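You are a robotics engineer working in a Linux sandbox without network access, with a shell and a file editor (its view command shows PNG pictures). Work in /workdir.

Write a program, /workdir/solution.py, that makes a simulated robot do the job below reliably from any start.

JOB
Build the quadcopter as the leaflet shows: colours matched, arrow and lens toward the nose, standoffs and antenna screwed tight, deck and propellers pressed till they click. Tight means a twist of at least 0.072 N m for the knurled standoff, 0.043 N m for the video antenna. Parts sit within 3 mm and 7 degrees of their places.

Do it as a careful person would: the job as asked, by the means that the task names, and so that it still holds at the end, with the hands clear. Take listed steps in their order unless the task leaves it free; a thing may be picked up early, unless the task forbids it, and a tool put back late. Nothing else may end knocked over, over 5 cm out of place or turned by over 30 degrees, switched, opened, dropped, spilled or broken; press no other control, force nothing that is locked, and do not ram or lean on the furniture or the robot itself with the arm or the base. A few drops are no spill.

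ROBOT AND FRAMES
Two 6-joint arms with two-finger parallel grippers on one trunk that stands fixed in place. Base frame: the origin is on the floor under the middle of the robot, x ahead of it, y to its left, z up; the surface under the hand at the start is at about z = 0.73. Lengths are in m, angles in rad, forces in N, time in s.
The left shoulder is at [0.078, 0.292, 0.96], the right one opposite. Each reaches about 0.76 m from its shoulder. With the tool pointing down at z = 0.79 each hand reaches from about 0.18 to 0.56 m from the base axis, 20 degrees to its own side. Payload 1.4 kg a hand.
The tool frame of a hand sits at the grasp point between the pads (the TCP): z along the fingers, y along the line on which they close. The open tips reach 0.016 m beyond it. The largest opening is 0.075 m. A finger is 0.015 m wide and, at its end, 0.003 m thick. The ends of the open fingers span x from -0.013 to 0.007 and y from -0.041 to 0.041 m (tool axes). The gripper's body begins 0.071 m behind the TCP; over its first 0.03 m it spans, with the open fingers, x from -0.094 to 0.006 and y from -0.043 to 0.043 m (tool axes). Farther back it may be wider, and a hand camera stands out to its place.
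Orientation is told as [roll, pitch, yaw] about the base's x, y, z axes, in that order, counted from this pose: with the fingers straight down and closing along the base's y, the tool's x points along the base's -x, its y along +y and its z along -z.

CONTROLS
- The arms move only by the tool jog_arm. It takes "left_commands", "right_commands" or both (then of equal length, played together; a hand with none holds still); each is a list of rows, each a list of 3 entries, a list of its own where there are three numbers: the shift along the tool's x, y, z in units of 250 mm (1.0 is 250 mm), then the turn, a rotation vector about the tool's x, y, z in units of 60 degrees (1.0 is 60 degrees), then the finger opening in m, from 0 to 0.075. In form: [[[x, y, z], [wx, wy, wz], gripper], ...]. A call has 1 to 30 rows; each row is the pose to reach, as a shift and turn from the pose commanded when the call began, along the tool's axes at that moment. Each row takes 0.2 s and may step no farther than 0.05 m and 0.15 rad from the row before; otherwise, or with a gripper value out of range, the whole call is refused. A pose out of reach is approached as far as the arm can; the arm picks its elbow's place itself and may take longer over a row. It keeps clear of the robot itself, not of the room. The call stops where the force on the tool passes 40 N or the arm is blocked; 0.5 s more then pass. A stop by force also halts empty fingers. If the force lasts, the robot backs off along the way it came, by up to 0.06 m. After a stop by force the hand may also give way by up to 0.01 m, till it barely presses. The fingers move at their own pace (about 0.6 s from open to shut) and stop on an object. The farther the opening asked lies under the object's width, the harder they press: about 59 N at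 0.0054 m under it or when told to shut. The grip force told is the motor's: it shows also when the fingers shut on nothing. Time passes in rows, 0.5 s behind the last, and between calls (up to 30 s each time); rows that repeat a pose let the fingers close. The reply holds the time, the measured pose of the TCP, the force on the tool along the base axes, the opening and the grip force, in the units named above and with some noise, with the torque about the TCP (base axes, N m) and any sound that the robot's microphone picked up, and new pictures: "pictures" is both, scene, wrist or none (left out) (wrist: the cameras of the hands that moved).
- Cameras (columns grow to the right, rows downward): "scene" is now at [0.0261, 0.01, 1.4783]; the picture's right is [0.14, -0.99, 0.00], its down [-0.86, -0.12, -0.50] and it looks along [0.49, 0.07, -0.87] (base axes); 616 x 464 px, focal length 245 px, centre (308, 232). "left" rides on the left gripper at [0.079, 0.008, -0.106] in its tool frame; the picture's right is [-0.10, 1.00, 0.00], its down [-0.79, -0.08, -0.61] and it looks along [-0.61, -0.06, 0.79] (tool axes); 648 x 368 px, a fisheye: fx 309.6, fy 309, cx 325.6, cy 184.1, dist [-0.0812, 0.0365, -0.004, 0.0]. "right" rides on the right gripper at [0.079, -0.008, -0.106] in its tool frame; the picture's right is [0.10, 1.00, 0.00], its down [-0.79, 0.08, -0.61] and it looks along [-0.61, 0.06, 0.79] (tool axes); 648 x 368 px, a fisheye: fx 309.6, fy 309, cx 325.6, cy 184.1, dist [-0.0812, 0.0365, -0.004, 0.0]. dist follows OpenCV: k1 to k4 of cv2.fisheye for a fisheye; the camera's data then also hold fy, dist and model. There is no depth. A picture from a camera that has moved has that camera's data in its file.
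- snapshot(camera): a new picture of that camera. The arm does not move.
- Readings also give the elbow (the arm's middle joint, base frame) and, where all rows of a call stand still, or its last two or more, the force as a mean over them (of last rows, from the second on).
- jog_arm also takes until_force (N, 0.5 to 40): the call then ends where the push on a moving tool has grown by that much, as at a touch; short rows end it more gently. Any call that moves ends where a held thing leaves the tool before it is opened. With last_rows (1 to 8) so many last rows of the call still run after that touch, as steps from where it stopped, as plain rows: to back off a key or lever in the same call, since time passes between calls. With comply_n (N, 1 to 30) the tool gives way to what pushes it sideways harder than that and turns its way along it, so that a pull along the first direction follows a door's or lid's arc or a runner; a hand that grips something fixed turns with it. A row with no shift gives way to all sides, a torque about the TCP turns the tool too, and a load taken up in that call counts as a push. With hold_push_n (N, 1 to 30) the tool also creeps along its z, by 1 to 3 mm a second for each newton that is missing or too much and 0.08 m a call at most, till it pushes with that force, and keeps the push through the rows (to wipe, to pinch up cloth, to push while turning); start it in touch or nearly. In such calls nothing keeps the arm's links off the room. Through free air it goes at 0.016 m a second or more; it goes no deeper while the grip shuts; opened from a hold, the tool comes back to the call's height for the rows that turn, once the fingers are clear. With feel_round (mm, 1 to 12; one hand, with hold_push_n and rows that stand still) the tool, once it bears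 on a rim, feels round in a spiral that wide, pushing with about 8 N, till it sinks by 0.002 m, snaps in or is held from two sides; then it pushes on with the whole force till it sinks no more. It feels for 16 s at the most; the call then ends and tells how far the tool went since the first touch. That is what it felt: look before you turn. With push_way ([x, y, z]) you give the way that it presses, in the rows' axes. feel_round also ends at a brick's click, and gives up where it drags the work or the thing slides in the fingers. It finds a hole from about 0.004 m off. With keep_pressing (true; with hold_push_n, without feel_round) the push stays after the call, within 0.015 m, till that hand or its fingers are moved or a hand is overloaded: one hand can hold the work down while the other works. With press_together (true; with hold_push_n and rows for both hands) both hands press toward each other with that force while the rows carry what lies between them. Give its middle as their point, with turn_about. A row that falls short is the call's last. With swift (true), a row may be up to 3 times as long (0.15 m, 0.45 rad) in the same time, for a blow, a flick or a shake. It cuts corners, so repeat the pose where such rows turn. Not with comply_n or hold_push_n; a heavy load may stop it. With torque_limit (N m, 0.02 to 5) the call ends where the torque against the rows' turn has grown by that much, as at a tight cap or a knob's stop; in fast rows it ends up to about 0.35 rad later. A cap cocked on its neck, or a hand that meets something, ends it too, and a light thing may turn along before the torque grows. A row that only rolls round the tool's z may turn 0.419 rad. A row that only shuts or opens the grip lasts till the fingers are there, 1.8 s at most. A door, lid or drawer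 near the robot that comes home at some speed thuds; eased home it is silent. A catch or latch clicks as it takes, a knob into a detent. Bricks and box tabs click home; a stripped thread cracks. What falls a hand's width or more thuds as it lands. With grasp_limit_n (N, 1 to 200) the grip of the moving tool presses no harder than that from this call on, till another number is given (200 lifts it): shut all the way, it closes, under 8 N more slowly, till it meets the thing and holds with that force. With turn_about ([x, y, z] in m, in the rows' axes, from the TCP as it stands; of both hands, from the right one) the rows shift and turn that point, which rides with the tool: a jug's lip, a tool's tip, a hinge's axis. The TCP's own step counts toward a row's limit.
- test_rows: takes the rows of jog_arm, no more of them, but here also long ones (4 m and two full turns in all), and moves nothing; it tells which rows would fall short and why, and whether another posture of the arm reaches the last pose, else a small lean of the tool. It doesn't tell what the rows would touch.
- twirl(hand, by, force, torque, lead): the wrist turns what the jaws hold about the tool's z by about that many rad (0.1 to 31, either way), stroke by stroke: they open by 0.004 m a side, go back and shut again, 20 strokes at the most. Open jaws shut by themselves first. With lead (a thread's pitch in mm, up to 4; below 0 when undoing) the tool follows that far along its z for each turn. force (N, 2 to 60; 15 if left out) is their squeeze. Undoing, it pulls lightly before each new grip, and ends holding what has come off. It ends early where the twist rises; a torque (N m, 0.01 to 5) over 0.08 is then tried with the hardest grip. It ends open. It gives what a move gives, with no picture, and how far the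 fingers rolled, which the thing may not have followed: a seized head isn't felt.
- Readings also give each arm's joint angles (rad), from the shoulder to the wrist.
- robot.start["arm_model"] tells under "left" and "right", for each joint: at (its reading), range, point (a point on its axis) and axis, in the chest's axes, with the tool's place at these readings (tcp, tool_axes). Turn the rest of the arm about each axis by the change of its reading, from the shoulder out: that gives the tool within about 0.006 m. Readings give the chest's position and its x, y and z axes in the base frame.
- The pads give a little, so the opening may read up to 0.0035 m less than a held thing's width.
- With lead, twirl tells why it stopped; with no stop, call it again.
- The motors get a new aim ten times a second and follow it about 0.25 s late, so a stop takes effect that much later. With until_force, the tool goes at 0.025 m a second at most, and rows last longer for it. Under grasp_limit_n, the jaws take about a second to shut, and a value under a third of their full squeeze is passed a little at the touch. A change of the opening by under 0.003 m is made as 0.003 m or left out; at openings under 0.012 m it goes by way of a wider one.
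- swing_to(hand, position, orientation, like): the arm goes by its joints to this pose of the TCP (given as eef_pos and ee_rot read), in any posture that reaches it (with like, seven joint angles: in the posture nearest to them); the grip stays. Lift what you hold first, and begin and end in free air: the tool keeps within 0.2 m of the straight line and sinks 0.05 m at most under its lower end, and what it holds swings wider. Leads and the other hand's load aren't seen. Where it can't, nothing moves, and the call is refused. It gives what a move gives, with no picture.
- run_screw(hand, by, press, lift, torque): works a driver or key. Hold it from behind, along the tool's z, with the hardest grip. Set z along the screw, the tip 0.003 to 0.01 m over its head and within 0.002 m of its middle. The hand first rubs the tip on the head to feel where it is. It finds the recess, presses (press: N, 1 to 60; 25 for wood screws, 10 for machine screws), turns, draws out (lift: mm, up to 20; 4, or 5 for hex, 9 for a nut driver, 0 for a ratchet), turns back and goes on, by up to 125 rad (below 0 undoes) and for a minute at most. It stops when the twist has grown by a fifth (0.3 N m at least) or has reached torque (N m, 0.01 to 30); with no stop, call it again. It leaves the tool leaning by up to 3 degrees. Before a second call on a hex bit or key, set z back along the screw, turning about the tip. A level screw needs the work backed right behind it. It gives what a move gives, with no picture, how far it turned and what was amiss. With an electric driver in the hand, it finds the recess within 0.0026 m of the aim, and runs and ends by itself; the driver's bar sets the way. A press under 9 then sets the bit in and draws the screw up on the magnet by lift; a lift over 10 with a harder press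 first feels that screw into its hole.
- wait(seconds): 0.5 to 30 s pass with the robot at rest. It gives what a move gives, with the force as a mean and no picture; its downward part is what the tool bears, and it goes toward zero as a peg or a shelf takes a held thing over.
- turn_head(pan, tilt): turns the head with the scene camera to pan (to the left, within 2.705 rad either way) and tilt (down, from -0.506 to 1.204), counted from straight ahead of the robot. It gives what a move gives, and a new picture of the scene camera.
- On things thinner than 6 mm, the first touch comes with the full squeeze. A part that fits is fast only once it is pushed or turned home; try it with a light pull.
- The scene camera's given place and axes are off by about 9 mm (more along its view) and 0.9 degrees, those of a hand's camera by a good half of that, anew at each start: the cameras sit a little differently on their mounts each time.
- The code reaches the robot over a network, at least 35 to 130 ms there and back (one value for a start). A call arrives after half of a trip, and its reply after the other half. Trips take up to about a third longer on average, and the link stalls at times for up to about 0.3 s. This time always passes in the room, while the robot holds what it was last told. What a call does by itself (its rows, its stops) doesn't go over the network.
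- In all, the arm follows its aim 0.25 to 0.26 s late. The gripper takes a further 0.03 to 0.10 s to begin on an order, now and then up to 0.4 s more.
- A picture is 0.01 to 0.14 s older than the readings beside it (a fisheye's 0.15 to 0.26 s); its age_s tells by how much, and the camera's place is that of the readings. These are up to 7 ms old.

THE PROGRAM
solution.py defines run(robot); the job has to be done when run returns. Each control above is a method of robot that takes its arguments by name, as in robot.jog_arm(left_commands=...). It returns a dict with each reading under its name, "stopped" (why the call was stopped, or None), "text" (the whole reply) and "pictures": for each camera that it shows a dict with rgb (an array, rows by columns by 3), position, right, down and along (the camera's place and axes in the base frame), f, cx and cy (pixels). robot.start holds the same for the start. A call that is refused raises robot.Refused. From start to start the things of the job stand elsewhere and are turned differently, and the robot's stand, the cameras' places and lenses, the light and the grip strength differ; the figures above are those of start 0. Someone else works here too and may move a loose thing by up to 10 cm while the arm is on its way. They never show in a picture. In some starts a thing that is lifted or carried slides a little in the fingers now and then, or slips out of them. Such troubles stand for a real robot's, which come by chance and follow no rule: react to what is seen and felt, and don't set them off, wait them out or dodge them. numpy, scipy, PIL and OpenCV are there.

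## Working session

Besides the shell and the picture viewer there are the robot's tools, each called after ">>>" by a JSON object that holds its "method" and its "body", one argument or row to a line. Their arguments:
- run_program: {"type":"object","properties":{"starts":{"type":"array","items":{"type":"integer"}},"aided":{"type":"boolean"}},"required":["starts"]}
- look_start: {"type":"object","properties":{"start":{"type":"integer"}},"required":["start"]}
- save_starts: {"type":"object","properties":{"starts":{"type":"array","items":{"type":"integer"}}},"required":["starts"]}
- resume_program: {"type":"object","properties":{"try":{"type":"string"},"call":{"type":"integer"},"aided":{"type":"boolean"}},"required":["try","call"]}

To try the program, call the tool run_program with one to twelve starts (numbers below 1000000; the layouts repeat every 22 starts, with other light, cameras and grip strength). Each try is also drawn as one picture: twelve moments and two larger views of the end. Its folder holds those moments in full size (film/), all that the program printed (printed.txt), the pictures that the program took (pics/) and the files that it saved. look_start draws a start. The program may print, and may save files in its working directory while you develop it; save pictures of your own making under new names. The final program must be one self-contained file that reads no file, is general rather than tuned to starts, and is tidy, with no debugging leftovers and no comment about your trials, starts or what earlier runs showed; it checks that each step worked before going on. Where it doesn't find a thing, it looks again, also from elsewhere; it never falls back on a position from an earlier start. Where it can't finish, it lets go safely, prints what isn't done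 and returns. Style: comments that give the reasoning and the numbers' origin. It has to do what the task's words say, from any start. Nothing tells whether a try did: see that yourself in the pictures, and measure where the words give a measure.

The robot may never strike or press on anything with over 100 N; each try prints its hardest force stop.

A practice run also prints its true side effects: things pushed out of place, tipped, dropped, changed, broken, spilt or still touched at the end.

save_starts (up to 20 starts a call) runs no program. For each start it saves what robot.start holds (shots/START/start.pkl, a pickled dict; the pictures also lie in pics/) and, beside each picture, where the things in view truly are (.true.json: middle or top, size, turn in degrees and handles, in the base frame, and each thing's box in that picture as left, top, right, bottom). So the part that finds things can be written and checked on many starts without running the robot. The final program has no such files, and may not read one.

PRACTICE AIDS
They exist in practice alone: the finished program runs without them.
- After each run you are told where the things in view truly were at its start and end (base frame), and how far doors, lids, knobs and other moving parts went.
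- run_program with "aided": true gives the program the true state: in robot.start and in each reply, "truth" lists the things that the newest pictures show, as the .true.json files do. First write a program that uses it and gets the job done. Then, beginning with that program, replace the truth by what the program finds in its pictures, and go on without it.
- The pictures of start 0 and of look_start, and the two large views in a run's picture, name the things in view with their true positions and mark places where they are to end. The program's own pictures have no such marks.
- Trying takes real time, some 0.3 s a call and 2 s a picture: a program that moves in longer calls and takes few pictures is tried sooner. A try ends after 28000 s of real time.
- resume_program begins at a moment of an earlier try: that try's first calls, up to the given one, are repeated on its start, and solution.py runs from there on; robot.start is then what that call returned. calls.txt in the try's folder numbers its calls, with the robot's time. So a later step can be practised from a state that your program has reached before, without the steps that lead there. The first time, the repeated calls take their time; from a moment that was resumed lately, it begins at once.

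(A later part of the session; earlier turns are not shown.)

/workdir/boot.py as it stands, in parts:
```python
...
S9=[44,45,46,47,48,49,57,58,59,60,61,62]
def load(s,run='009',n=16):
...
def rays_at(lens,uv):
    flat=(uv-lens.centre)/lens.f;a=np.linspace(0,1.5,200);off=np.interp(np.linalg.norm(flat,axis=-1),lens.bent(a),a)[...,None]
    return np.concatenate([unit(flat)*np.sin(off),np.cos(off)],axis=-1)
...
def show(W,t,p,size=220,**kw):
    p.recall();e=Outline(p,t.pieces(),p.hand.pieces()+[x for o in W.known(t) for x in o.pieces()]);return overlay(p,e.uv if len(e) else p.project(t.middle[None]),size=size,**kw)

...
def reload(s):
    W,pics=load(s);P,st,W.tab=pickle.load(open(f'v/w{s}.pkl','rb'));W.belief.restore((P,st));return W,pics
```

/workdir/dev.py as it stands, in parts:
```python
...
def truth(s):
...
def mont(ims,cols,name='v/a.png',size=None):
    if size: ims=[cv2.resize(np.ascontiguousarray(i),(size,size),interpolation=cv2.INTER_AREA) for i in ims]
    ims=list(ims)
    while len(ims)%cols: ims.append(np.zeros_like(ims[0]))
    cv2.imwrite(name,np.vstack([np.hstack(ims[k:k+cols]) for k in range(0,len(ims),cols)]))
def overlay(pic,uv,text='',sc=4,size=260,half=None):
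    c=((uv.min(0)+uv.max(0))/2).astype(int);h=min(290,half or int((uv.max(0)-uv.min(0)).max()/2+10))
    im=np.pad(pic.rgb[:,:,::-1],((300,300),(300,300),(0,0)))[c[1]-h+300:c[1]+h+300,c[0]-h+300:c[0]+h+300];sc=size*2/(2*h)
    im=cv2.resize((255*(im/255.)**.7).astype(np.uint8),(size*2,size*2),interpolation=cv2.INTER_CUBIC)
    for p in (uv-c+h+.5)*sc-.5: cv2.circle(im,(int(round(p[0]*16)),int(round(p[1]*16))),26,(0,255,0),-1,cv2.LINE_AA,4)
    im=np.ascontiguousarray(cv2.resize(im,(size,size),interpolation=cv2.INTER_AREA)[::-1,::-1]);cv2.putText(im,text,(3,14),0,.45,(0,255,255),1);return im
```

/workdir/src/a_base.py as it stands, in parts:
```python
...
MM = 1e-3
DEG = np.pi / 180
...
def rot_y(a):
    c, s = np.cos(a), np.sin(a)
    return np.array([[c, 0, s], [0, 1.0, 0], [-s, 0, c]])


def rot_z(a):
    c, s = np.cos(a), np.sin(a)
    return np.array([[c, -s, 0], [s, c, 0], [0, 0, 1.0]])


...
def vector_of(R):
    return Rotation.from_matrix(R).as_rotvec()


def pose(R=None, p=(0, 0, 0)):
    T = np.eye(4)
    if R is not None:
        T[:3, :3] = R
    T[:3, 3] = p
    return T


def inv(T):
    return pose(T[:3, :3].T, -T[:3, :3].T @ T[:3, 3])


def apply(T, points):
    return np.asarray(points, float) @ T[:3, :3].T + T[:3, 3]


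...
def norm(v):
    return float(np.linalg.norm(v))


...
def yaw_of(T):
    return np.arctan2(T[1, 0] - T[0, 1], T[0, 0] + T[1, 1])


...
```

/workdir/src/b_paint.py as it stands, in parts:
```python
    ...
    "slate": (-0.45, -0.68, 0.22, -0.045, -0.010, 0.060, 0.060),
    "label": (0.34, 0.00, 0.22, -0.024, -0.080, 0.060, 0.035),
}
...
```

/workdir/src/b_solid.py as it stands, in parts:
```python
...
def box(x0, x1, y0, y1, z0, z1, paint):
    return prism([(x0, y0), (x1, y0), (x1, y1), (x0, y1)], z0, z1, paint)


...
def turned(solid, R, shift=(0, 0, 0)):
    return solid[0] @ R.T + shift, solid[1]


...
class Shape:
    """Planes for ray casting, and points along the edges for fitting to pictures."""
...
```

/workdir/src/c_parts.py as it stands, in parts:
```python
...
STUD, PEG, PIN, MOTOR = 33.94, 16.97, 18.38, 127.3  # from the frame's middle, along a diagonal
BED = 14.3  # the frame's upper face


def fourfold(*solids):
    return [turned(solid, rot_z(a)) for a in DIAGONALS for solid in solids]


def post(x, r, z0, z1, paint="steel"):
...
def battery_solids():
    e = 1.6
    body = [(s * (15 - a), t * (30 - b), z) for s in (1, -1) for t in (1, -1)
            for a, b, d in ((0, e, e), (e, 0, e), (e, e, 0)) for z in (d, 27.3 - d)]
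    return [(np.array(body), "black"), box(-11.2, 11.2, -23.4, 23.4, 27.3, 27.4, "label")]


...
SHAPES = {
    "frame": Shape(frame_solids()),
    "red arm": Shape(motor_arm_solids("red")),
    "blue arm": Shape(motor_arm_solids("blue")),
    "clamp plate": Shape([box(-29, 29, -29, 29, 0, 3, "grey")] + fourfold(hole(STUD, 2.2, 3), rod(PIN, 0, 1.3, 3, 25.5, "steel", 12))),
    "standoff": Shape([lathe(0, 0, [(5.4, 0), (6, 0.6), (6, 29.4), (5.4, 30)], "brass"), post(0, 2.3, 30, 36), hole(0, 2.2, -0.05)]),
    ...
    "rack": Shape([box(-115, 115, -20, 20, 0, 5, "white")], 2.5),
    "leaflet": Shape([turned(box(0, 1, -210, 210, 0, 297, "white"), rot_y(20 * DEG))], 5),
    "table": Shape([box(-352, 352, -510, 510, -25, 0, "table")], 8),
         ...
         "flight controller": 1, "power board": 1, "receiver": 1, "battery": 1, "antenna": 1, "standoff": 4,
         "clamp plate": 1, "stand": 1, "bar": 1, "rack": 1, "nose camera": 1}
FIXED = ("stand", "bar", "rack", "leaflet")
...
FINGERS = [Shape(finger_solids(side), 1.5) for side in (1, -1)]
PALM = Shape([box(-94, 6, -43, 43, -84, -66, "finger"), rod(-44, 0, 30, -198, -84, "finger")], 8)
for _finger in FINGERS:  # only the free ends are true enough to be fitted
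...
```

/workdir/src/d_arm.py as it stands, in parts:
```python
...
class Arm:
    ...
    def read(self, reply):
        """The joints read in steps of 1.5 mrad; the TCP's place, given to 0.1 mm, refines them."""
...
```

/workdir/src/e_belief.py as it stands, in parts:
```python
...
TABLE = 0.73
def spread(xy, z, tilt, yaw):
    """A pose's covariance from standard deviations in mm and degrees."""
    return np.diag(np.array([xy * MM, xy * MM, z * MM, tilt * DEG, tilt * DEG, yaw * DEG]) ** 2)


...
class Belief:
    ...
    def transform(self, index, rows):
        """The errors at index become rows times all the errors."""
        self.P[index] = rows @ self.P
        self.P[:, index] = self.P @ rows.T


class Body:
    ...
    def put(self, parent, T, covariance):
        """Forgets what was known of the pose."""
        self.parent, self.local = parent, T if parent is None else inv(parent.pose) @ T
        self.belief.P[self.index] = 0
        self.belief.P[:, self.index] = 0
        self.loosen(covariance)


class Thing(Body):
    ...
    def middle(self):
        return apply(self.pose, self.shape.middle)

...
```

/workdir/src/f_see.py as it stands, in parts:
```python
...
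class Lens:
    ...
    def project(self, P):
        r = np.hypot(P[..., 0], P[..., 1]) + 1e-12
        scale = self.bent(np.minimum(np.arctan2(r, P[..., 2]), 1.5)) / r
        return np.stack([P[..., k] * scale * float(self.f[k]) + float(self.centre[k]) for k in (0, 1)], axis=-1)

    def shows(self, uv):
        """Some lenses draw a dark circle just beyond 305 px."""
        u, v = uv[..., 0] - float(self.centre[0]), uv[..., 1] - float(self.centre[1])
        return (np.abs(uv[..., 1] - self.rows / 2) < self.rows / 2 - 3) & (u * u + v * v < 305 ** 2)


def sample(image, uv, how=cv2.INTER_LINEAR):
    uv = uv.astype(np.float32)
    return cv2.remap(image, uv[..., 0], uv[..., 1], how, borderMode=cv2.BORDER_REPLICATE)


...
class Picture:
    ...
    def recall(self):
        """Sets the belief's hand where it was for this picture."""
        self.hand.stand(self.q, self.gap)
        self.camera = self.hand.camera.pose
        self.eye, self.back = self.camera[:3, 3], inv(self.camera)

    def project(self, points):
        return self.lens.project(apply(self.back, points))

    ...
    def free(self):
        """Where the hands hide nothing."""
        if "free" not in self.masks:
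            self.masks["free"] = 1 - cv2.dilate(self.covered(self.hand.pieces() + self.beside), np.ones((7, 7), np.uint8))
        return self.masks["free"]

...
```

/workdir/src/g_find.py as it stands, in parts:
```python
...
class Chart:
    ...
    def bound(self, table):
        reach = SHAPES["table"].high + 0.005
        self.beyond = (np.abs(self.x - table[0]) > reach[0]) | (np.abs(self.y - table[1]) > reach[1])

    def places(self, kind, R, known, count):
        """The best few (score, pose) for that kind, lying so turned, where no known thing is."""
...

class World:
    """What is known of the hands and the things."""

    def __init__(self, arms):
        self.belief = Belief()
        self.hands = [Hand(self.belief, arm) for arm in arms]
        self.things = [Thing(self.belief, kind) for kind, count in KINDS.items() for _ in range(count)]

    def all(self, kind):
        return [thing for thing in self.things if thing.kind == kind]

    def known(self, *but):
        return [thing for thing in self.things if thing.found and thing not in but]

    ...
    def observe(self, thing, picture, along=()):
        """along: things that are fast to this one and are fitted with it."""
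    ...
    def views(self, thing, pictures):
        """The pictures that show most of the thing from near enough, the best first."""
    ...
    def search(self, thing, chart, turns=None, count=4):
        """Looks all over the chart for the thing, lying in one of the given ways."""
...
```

View /workdir/start0/pics/000_scene.png

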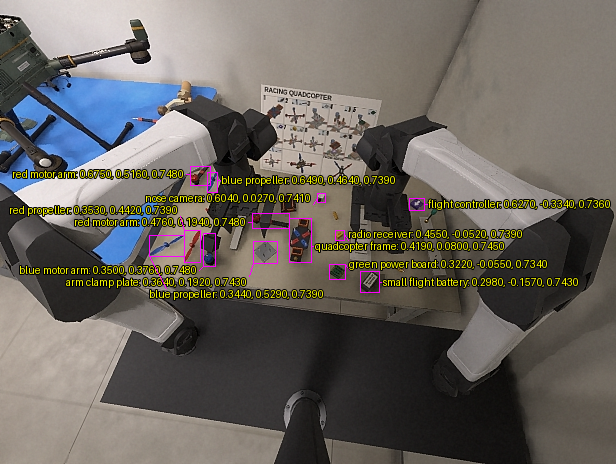

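```bash
cd /workdir && ls runs runs/009_start44 runs/005_start34 shots/0 shots/0/pics v | head -120; cat shots/0/pics/000_scene.true.json | head -c 3000
```

```text
runs:
002_start1
003_start0
004_start7
005_start12
005_start34
005_start56
006_start7
007_start0
007_start1
007_start10
007_start11
007_start2
007_start3
007_start4
007_start5
007_start6
007_start7
007_start8
007_start9
008_start1
008_start11
008_start5
009_start44
009_start45
009_start46
009_start47
009_start48
009_start49
009_start57
009_start58
009_start59
009_start60
009_start61
009_start62

runs/005_start34:
calls.txt
film
film.png
log.pkl
pics
printed.txt
solution.py

runs/009_start44:
calls.pkl
calls.txt
film
film.png
pics
printed.txt
solution.py

shots/0:
pics
start.pkl

shots/0/pics:
000_left.json
000_left.png
000_left.true.json
000_right.json
000_right.png
000_right.true.json
000_scene.json
000_scene.png
000_scene.true.json

v:
a.png
arm.pkl
b.png
battery.pkl
cam.pkl
cam0.pkl
cam1.pkl
deck.pkl
fc.pkl
fing.pkl
frame.pkl
frame2.pkl
green.pkl
left.png
obs.pkl
plate.pkl
prop.pkl
px0.pkl
px1.pkl
right.png
rx.pkl
sc0.png
sc12.png
sc16.png
sc4.png
sc8.png
w0.pkl
w44.pkl
w45.pkl
w46.pkl
w47.pkl
w48.pkl
w49.pkl
w5.pkl
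w57.pkl
w58.pkl
w59.pkl
w60.pkl
w61.pkl
w62.pkl
{"time_s": 0.0, "things": [{"name": "quadcopter frame", "centre": [0.419, 0.08, 0.745], "size": [0.064, 0.166, 0.031], "yaw": -93.0, "tilt": 0, "foot_top_z": [0.73, 0.761], "box": [289, 218, 311, 262]}, {"name": "red motor arm", "centre": [0.675, 0.516, 0.748], "size": [0.131, 0.029, 0.048], "yaw": 172.0, "tilt": 8, "foot_top_z": [0.715, 0.781], "box": [190, 166, 210, 185]}, {"name": "blue motor arm", "centre": [0.35, 0.376, 0.748], "size": [0.131, 0.029, 0.048], "yaw": -159.0, "tilt": 8, "foot_top_z": [0.715, 0.781], "box": [203, 233, 215, 266]}, {"name": "red motor arm", "centre": [0.476, 0.194, 0.748], "size": [0.131, 0.029, 0.048], "yaw": 89.0, "tilt": 8, "foot_top_z": [0.715, 0.781], "box": [252, 213, 289, 228]}, {"name": "blue motor arm", "centre": [0.64, 0.386, 0.748], "size": [0.131, 0.029, 0.048], "yaw": 4.0, "tilt": 8, "foot_top_z": [0.715, 0.781]}, {"name": "arm clamp plate", "centre": [0.364, 0.192, 0.743], "size": [0.058, 0.058, 0.026], "yaw": 51.0, "tilt": 0, "foot_top_z": [0.73, 0.755], "box": [253, 241, 277, 263]}, {"name": "green power board", "centre": [0.322, -0.055, 0.734], "size": [0.036, 0.036, 0.009], "yaw": -119.0, "tilt": 0, "foot_top_z": [0.73, 0.739], "box": [329, 264, 345, 279]}, {"name": "flight controller", "centre": [0.627, -0.334, 0.736], "size": [0.036, 0.036, 0.012], "yaw": 48.0, "tilt": 0, "foot_top_z": [0.73, 0.742], "box": [409, 198, 424, 210]}, {"name": "nose camera", "centre": [0.604, 0.027, 0.741], "size": [0.022, 0.033, 0.023], "yaw": 72.0, "tilt": 0, "foot_top_z": [0.73, 0.753], "box": [317, 193, 325, 202]}, {"name": "radio receiver", "centre": [0.455, -0.052, 0.739], "size": [0.026, 0.016, 0.019], "yaw": 136.0, "tilt": 0, "foot_top_z": [0.73, 0.749], "box": [335, 230, 344, 240]}, {"name":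 "small flight battery", "centre": [0.298, -0.157, 0.743], "size": [0.03, 0.06, 0.027], "yaw": 56.0, "tilt": 0, "foot_top_z": [0.73, 0.757], "box": [360, 271, 379, 292]}, {"name": "red propeller", "centre": [0.353, 0.442, 0.739], "size": [0.124, 0.016, 0.018], "yaw": -4.0, "tilt": 0, "foot_top_z": [0.73, 0.748], "box": [184, 230, 200, 262]}, {"name": "blue propeller", "centre": [0.344, 0.529, 0.739], "size": [0.124, 0.016, 0.018], "yaw": -45.0, "tilt": 0, "foot_top_z": [0.73, 0.748], "box": [149, 235, 184, 256]}, {"name": "red propeller", "centre": [0.476, 0.395, 0.739], "size": [0.124, 0.016, 0.018], "yaw": -121.0, "tilt": 0, "foot_top_z": [0.73, 0.748]}, {"name": "blue propeller", "centre": [0.649, 0.464, 0.739], "size": [0.124, 0.016, 0.018], "yaw": 177.0, "tilt": 0, "foot_top_z": [0.73, 0.748], "box": [207, 172, 217, 192]}, {"name": "knurled standoff", "centre": [0.659, -0.233, 0.736], "size": [0.012, 0.012, 0.036], "yaw": -136.0, "tilt": 90, "foot_top_z": [0.728, 0.743]}]}
```

```bash
cd /workdir && cat > t4.py <<'E'
exec(open('boot.py').read())
s=int(sys.argv[1]);W,pics=load(s)
mont([np.ascontiguousarray(p.rgb[::-1,::-1,::-1]) for p in [pics[i] for i in map(int,sys.argv[2:])]],2)
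E
./py t4.py 46 0 1 10 11 12 13
```

```text
(no output)
```

View /workdir/v/a.png

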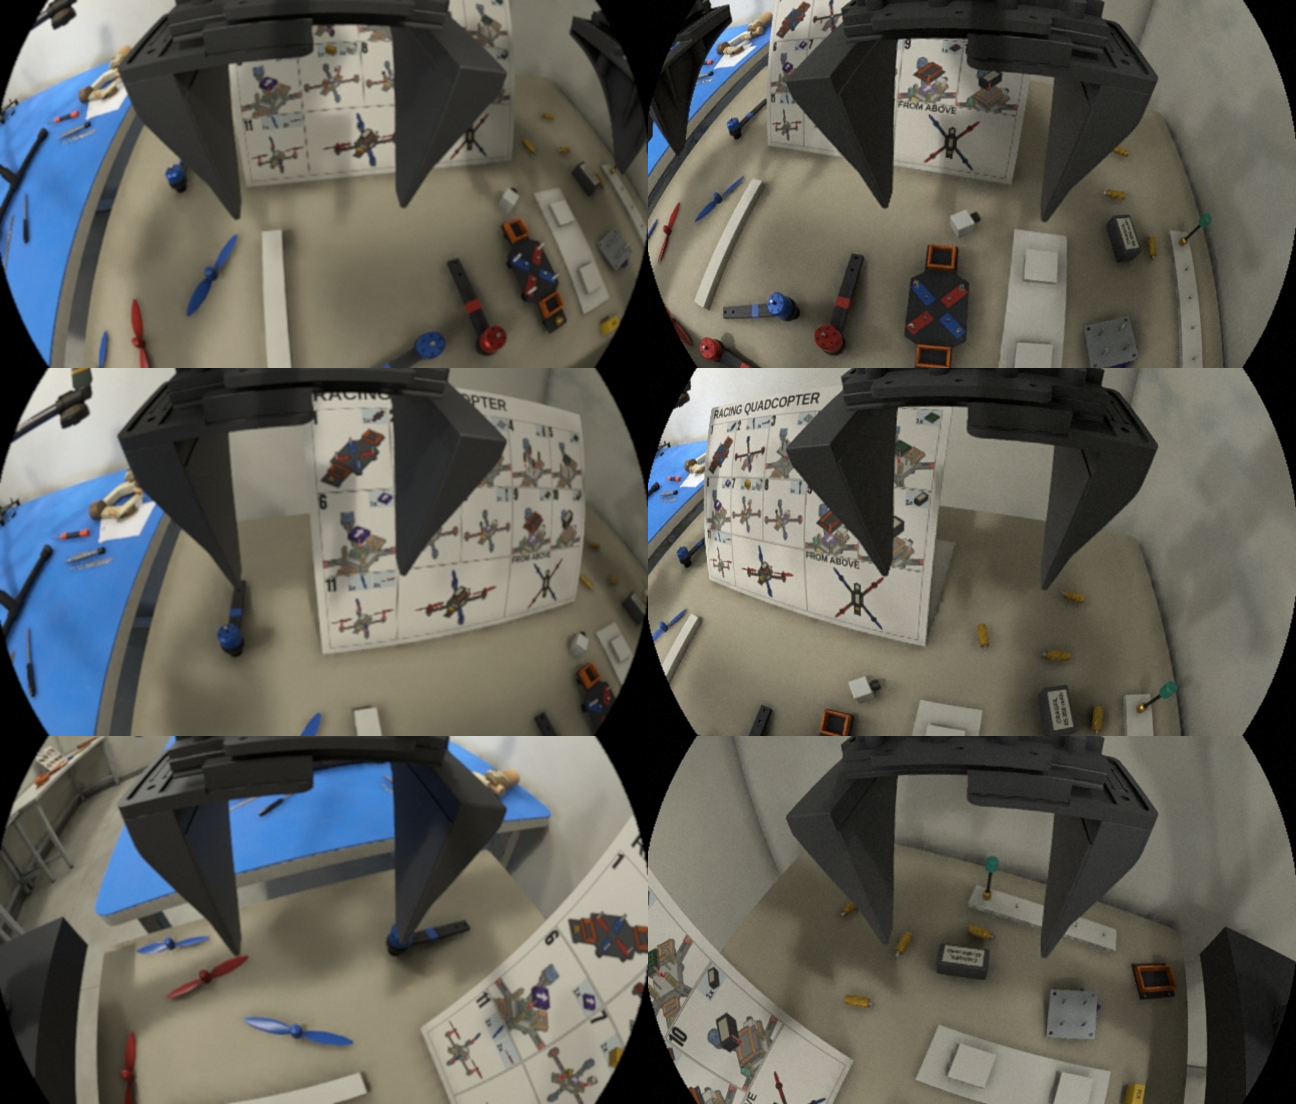

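```bash
cd /workdir && cat > t4.py <<'E'
exec(open('boot.py').read())
ims=[]
for s in (44,46,47,57,58,62):
    W,pics=reload(s)
    T=[t for t in truth(s) if t[0]=='battery']
    if not T: continue
    b=W.all('battery')[0];b.put(None,T[0][1],spread(1,1,1,1))
    for p in W.views(b,pics)[:2]:
        p.recall();ims.append(overlay(p,p.project(b.middle[None]),str(s),size=300,half=50))
mont(ims,4)
E
./py t4.py
```

```text
(no output)
```

View /workdir/v/a.png

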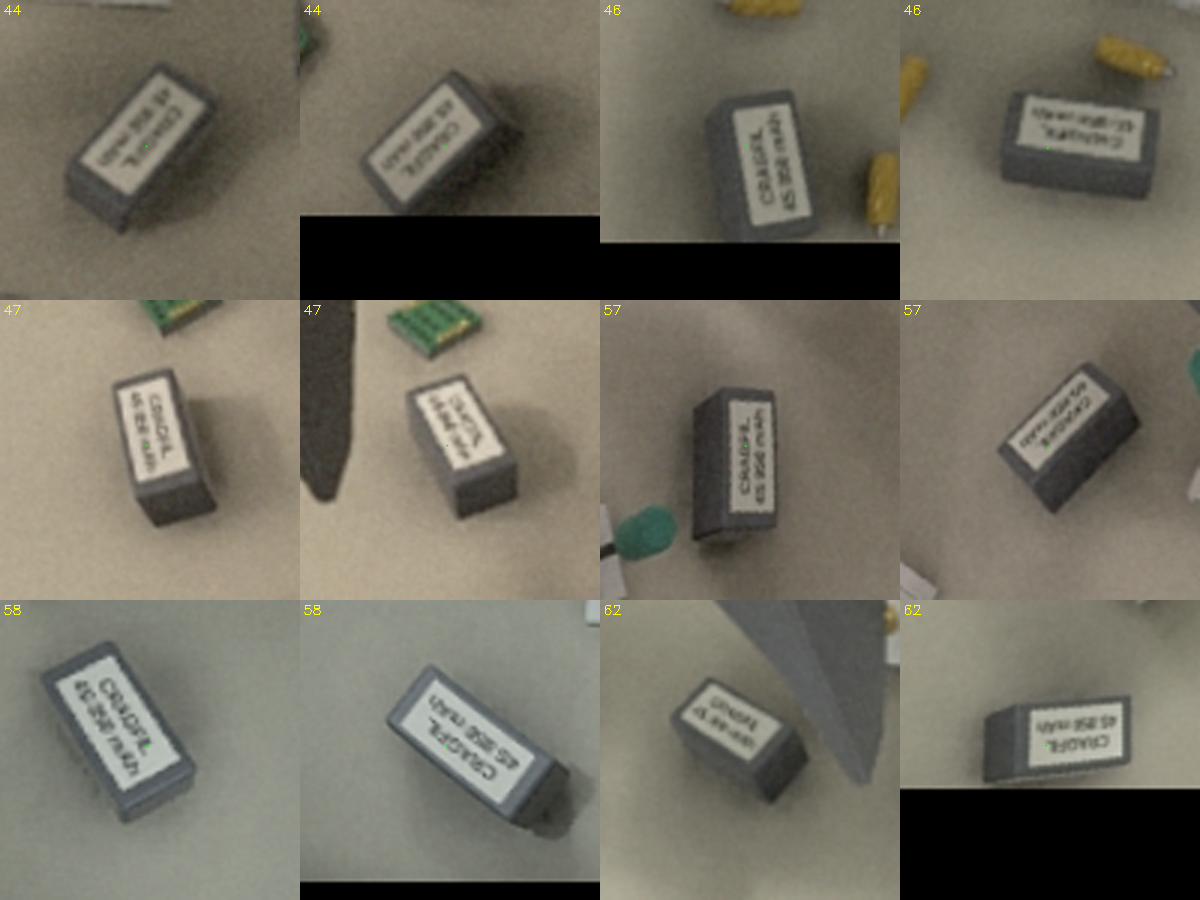

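```bash
cd /workdir && ./py - <<'E'
import re
s=open('src/b_paint.py').read()
s=s.replace('''    "label": (0.34''','''    "pack": (-0.50, -0.90, 0.18, -0.035, -0.120, 0.045, 0.025),
    "print": (0.30, -0.30, 0.16, -0.024, -0.070, 0.035, 0.020),
    "label": (0.34''')
open('src/b_paint.py','w').write(s)
s=open('src/c_parts.py').read()
s=s.replace('''(np.array(body), "black"), box(-11.2, 11.2, -23.4, 23.4, 27.3, 27.4, "label")''','''(np.array(body), "pack"), box(-11.2, 11.2, -23.4, 23.4, 27.3, 27.4, "print")''')
open('src/c_parts.py','w').write(s)
E
cat > t4.py <<'E'
exec(open('boot.py').read())
ims=[]
for s in map(int,sys.argv[1:]):
    W,pics=reload(s);ch=Chart(pics);ch.bound(W.tab)
    b=W.all('battery')[0];b.found=False
    T=[t for t in truth(s) if t[0]=='battery'][0][1]
    print(s,'bat',[(round(float(a),2),int(norm(P[:2,3]-T[:2,3])/MM)) for a,P in ch.places('battery',np.eye(3),[t for t in W.known() if t.kind not in FIXED],4)],W.search(b,ch),round(b.quality,2))
    L=Thing(W.belief,'leaflet')
    pl=ch.places('leaflet',np.eye(3),[t for t in W.known()],3);print([(round(float(a),2),P[:2,3],round(yaw_of(P)/DEG)) for a,P in pl])
    if pl:
        L.put(None,pl[0][1],spread(8,2,3,3))
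        for p in (pics[10],pics[11],pics[0],pics[1]):
            f=W.observe(L,p);f=W.observe(L,p);print(round(f.quality,2),L.pose[:3,3],vector_of(L.pose[:3,:3])/DEG)
        for p in pics[10:12]:
            p.recall();im=np.ascontiguousarray(p.rgb[:,:,::-1])
            for u in p.project(apply(L.pose,L.shape.points)): cv2.circle(im,tuple(u.astype(int)),1,(0,255,0),-1)
            ims.append(np.ascontiguousarray(im[::-1,::-1]))
mont(ims,2)
E
./py t4.py 44 46 58
```

```text
44 bat [(0.86, 737), (0.85, 736), (0.84, 740), (0.83, 742)] False 0.0
[(0.95, array([0.7 , 0.08]), 175), (0.85, array([0.71, 0.17]), 175), (0.84, array([0.7 , 0.01]), 175)]
0.25 [0.7  0.08 0.73] [  0.     0.   174.87]
0.24 [0.7  0.08 0.73] [  0.     0.   174.87]
0.27 [0.7  0.08 0.73] [  0.     0.   174.87]
0.26 [0.7  0.08 0.73] [  0.     0.   174.87]
46 bat [(0.76, 12), (0.75, 817), (0.75, 817), (0.75, 847)] True 0.84
[(0.87, array([ 0.44, -0.54]), 91), (0.84, array([ 0.82, -0.32]), 179), (0.84, array([ 0.54, -0.54]), 91)]
0.0 [ 0.44 -0.54  0.73] [ 0.    0.   91.33]
0.37 [ 0.44 -0.54  0.73] [ 0.    0.   91.33]
0.4 [ 0.44 -0.54  0.73] [ 0.    0.   91.33]
0.48 [ 0.44 -0.54  0.73] [ 0.    0.   91.33]
58 bat [(0.85, 10), (0.83, 809), (0.82, 812), (0.81, 874)] True 0.91
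[(0.9, array([0.67, 0.03]), -178), (0.84, array([0.67, 0.13]), -180), (0.82, array([ 0.68, -0.04]), -178)]
0.3 [0.67 0.03 0.73] [  -0.     -0.   -178.45]
0.26 [0.67 0.03 0.73] [  -0.     -0.   -178.45]
0.33 [0.67 0.03 0.73] [  -0.     -0.   -178.45]
0.27 [0.67 0.03 0.73] [  -0.     -0.   -178.45]
```

View /workdir/v/a.png

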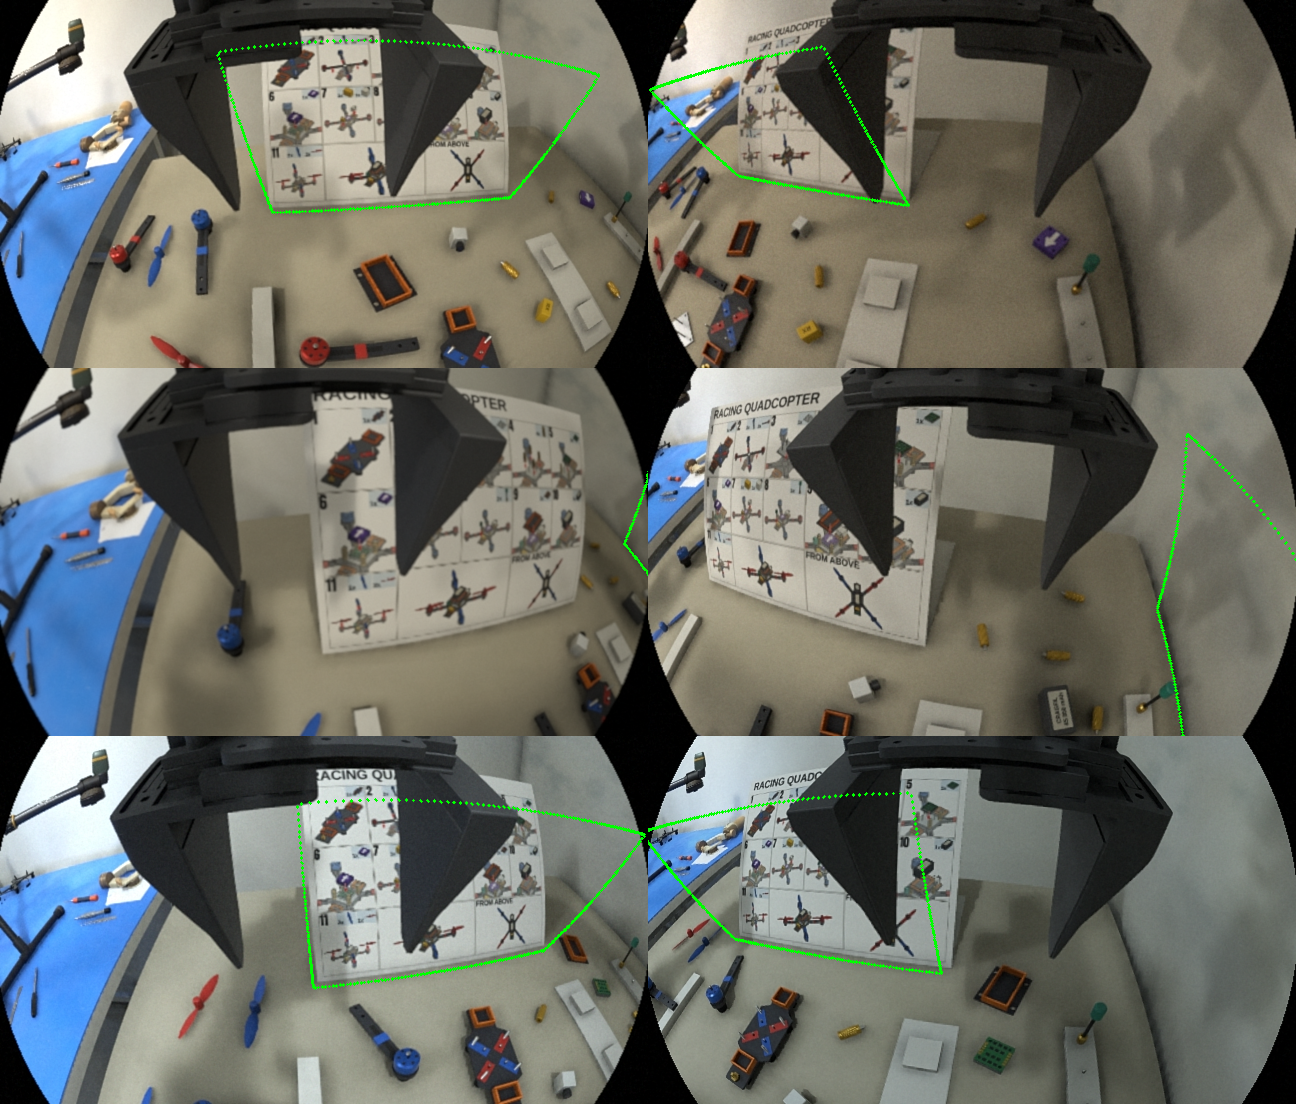

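```bash
cd /workdir && cat > t4.py <<'E'
exec(open('boot.py').read())
from scipy.optimize import least_squares
def ray(p,u,v,k):
    p.recall();return p.eye,rays_at(p.lens,np.array([647-(u-648*(k%2)),367-(v-368*(k//2))],float))@p.camera[:3,:3].T
# points on edges read from the montage: (view, u, v, edge)
obs={46:[(2,324,653,'bl'),(2,576,602,'br'),(2,313,520,'l'),(2,314,400,'l'),(2,585,500,'r'),(2,584,419,'tr'),(3,925,645,'br'),(3,708,580,'bl'),(3,711,408,'tl'),(3,939,500,'r'),(3,820,392,'t')]}
s=46;W,pics=reload(s)
def sheet(x): return pose(rot_z(x[2])@rot_y(x[3]),(x[0],x[1],TABLE))
def res(x):
    r=[];B=inv(sheet(x))
    for k,u,v,e in obs[s]:
        o,d=ray(pics[10+k%2],u,v,k);o=apply(B,o);d=B[:3,:3]@d;P=o-d*o[0]/d[0]
        if 'b' in e:r.append(P[2])
        if 't' in e:r.append(P[2]-x[5])
        if 'l' in e:r.append(P[1]-x[4])
        if 'r' in e:r.append(P[1]+x[4])
    return np.array(r)/MM
f=least_squares(res,[.62,.1,0,.3,.21,.3]);print(f.x[[0,1,4,5]]/MM,f.x[2:4]/DEG,f.fun)
x=f.x;Y,Z=np.meshgrid(np.linspace(x[4]+.02,-x[4]-.02,1000),np.linspace(x[5]+.02,-.02,740));P=apply(sheet(x),np.dstack([0*Y,Y,Z]))
tot=0;wt=1e-9
for p in pics:
    p.recall();uv=p.project(P);w=p.lens.shows(uv)*sample(p.free(),uv,cv2.INTER_NEAREST)/np.linalg.norm(P-p.eye,axis=2)**12
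    tot=tot+w[...,None]*sample(p.rgb,uv);wt=wt+w
cv2.imwrite('v/a.png',np.clip(1.3*tot/wt[...,None],0,255)[:,:,::-1])
E
./py t4.py
```

```text
[542.64  19.2  210.88 301.67] [-1.03 29.36] [ 3.13  2.1   1.3  -3.17  1.61 -9.08  5.77 -0.39 -4.13  4.38  0.66  0.57  6.52  3.22 -1.15  0.86 -2.82][ WARN:0@6.463] global loadsave.cpp:1063 imwrite_ Unsupported depth image for selected encoder is fallbacked to CV_8U.
```

View /workdir/v/a.png

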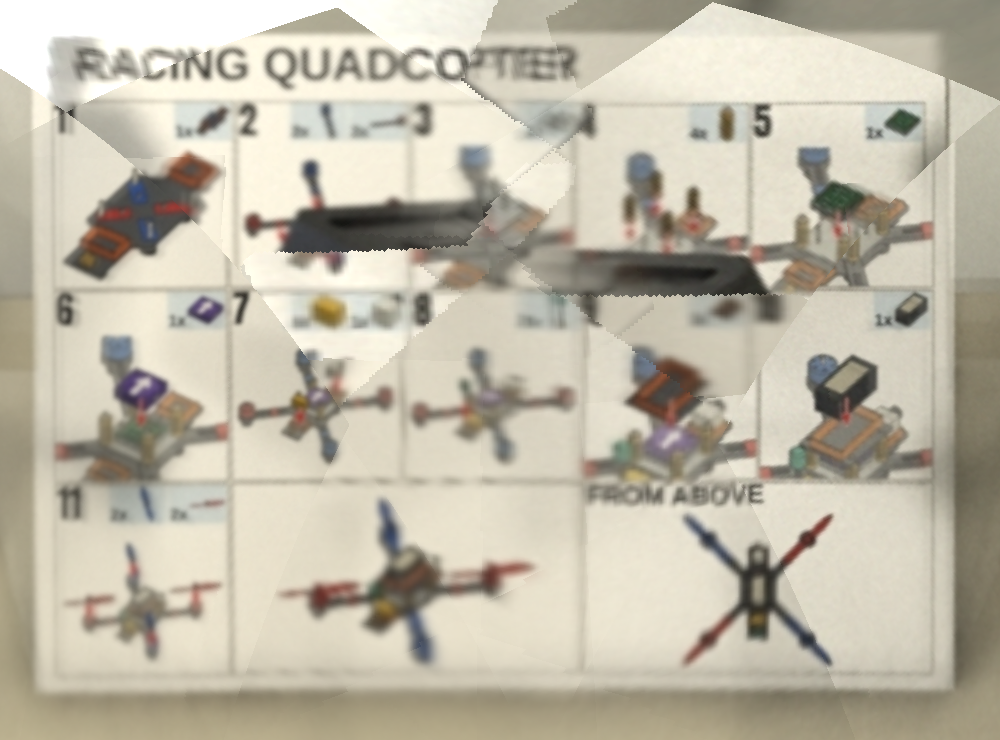

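```bash
cd /workdir && ./py - <<'E'
s=open('src/c_parts.py').read()
s=s.replace('''Shape([turned(box(0, 1, -210, 210, 0, 297, "white"), rot_y(20 * DEG))], 5)''','''Shape([turned(box(0, 1, -210, 210, 0, 297, "white"), LEAFLET_LEAN)], 8)''')
s=s.replace('''BED = 14.3  # the frame's upper face
''','''BED = 14.3  # the frame's upper face
# The leaflet is an A3 sheet; the middles of its figures and of its blank spots, leftward and upward.
LEAFLET_LEAN = rot_y(30 * DEG)
FIGURES = [(164, 219), (-159, 222), (164, 120), (83, 132), (4, 132), (-78, 125), (-159, 130), (165, 36), (42, 50), (-119, 46)]
BLANKS = [(102, 78), (-18, 78), (102, 18), (-18, 18), (-60, 46), (-180, 46), (192, 18), (138, 18), (110, 156), (32, 156),
          (-24, 156), (108, 106), (56, 106), (-22, 106), (-130, 282), (-180, 282), (-60, 20), (-180, 76)]
''')
s=s.replace('''PALM = Shape([box(-94, 6, -43, 43, -84, -66, "finger")''','''PALM = Shape([box(-94, 7, -44, 44, -84, -61, "finger")''')
s=s.replace('''"rack": 1, "nose camera": 1}''','''"rack": 1, "nose camera": 1}''')
open('src/c_parts.py','w').write(s)
s=open('src/g_find.py').read()
s=s.replace('''class World:
''','''def find_leaflet(pictures):
    """The pose at which the leaflet's figures are darkest against its blank spots."""
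    spots = np.array([(0, y, z) for y, z in FIGURES + BLANKS]) @ LEAFLET_LEAN.T * MM
    best, reach = np.array([0.66, 0.0, 0.0]), np.array([0.2, 0.28, 0.5])
    for counts in ((41, 57, 17), (9, 9, 9)):
        tries = best + reach * np.stack(np.meshgrid(*[np.linspace(-1, 1, n) for n in counts]), axis=-1).reshape(-1, 3)
        c, s = np.cos(tries[:, 2:]), np.sin(tries[:, 2:])
        points = np.dstack([tries[:, :1] + c * spots[:, 0] - s * spots[:, 1], tries[:, 1:2] + s * spots[:, 0] + c * spots[:, 1],
                            TABLE + 0 * c + spots[:, 2]]).astype(np.float32).reshape(counts[0], -1, 3)
        total, weight = 0, 0.3
        for picture in pictures:
            picture.recall()
            if picture.camera[0, 2] > 0.4 and picture.eye[0] > 0.2:
                uv = picture.lens.project(cv2.transform(points, picture.back[:3]))
                seen = picture.lens.shows(uv) * sample(picture.free(), uv, cv2.INTER_NEAREST)
                darkness = cv2.GaussianBlur(picture.level, (0, 0), 12) - cv2.GaussianBlur(picture.level, (0, 0), 3)
                total, weight = total + seen * np.clip(sample(darkness, uv), -0.08, 0.15), weight + seen
        darkness = (total / weight).reshape(len(tries), -1)
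        score = darkness[:, :len(FIGURES)].mean(axis=1) - darkness[:, len(FIGURES):].mean(axis=1)
        best, reach = tries[score.argmax()], 3 * reach / counts
    return pose(rot_z(best[2]), (*best[:2], TABLE)), score.max()


class World:
''')
open('src/g_find.py','w').write(s)
E
cat > t4.py <<'E'
exec(open('boot.py').read())
ims=[]
for s in S9:
    W,pics=reload(s);t=time.time();T,sc=find_leaflet(pics);print(s,T[:2,3],round(yaw_of(T)/DEG),round(sc,3),round(time.time()-t,1),W.tab)
    p=pics[10+s%2];p.recall();im=np.ascontiguousarray(p.rgb[:,:,::-1])
    for u in p.project(apply(T,SHAPES['leaflet'].points)): cv2.circle(im,tuple(u.astype(int)),2,(0,255,0),-1)
    ims.append(cv2.resize(im[::-1,::-1],None,fx=.6,fy=.6,interpolation=cv2.INTER_AREA))
mont(ims,3)
E
./py t4.py
```

```text
44 [0.71 0.09] -6 0.164 1.8 [0.53 0.08 0.73]
45 [0.6  0.03] 5 0.198 1.5 [ 0.51 -0.02  0.73]
46 [0.55 0.02] -1 0.197 0.9 [ 0.51 -0.03  0.73]
47 [0.72 0.01] -4 0.146 0.9 [0.52 0.02 0.73]
48 [ 0.74 -0.03] -8 0.113 1.0 [0.52 0.07 0.73]
49 [ 0.63 -0.13] 4 0.201 0.9 [ 0.53 -0.02  0.73]
57 [ 0.69 -0.01] 4 0.178 0.8 [0.58 0.07 0.73]
58 [0.68 0.02] 1 0.171 0.8 [0.54 0.03 0.73]
59 [ 0.71 -0.11] 4 0.151 0.8 [ 0.52 -0.07  0.73]
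60 [ 0.65 -0.04] -2 0.172 0.8 [0.53 0.03 0.73]
61 [ 0.66 -0.  ] 3 0.196 0.8 [0.54 0.08 0.73]
62 [ 0.68 -0.1 ] 13 0.151 0.8 [ 0.53 -0.02  0.73]
```

View /workdir/v/a.png

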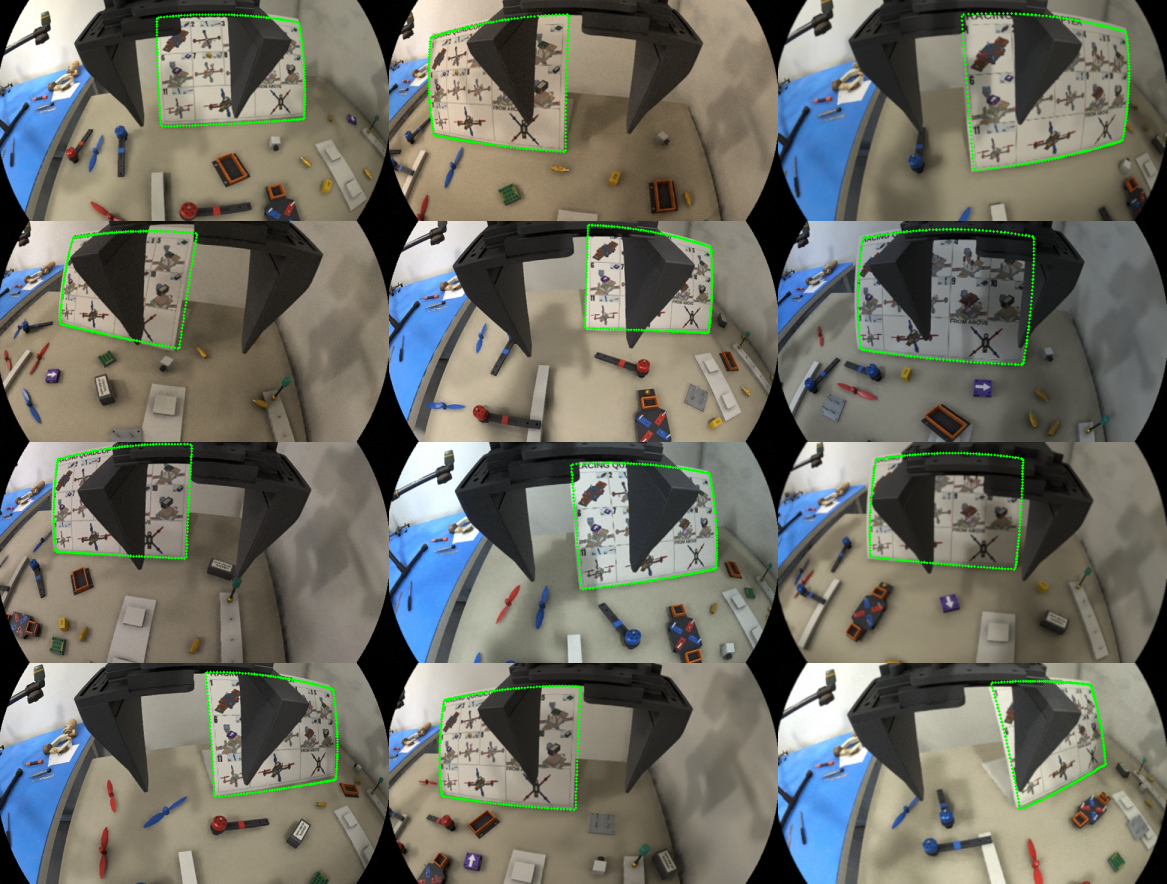

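```bash
cd /workdir && cat > t4.py <<'E'
exec(open('boot.py').read())
ims=[]
for s in (45,46,57,58):
    W,pics=reload(s);c=[]
    for t in W.all('standoff'):
        if t.found:
            for p in W.views(t,pics)[:1]: p.recall();c.append((norm(p.eye-t.middle),t,p))
    for d,t,p in sorted(c,key=lambda c:c[0])[:2]:
        p.recall();ims.append(overlay(p,p.project(t.middle[None]),'%d %.2f'%(s,d),size=300,half=24));ims.append(show(W,t,p,size=300,half=24))
mont(ims,4)
E
./py t4.py
```

```text
(no output)
```

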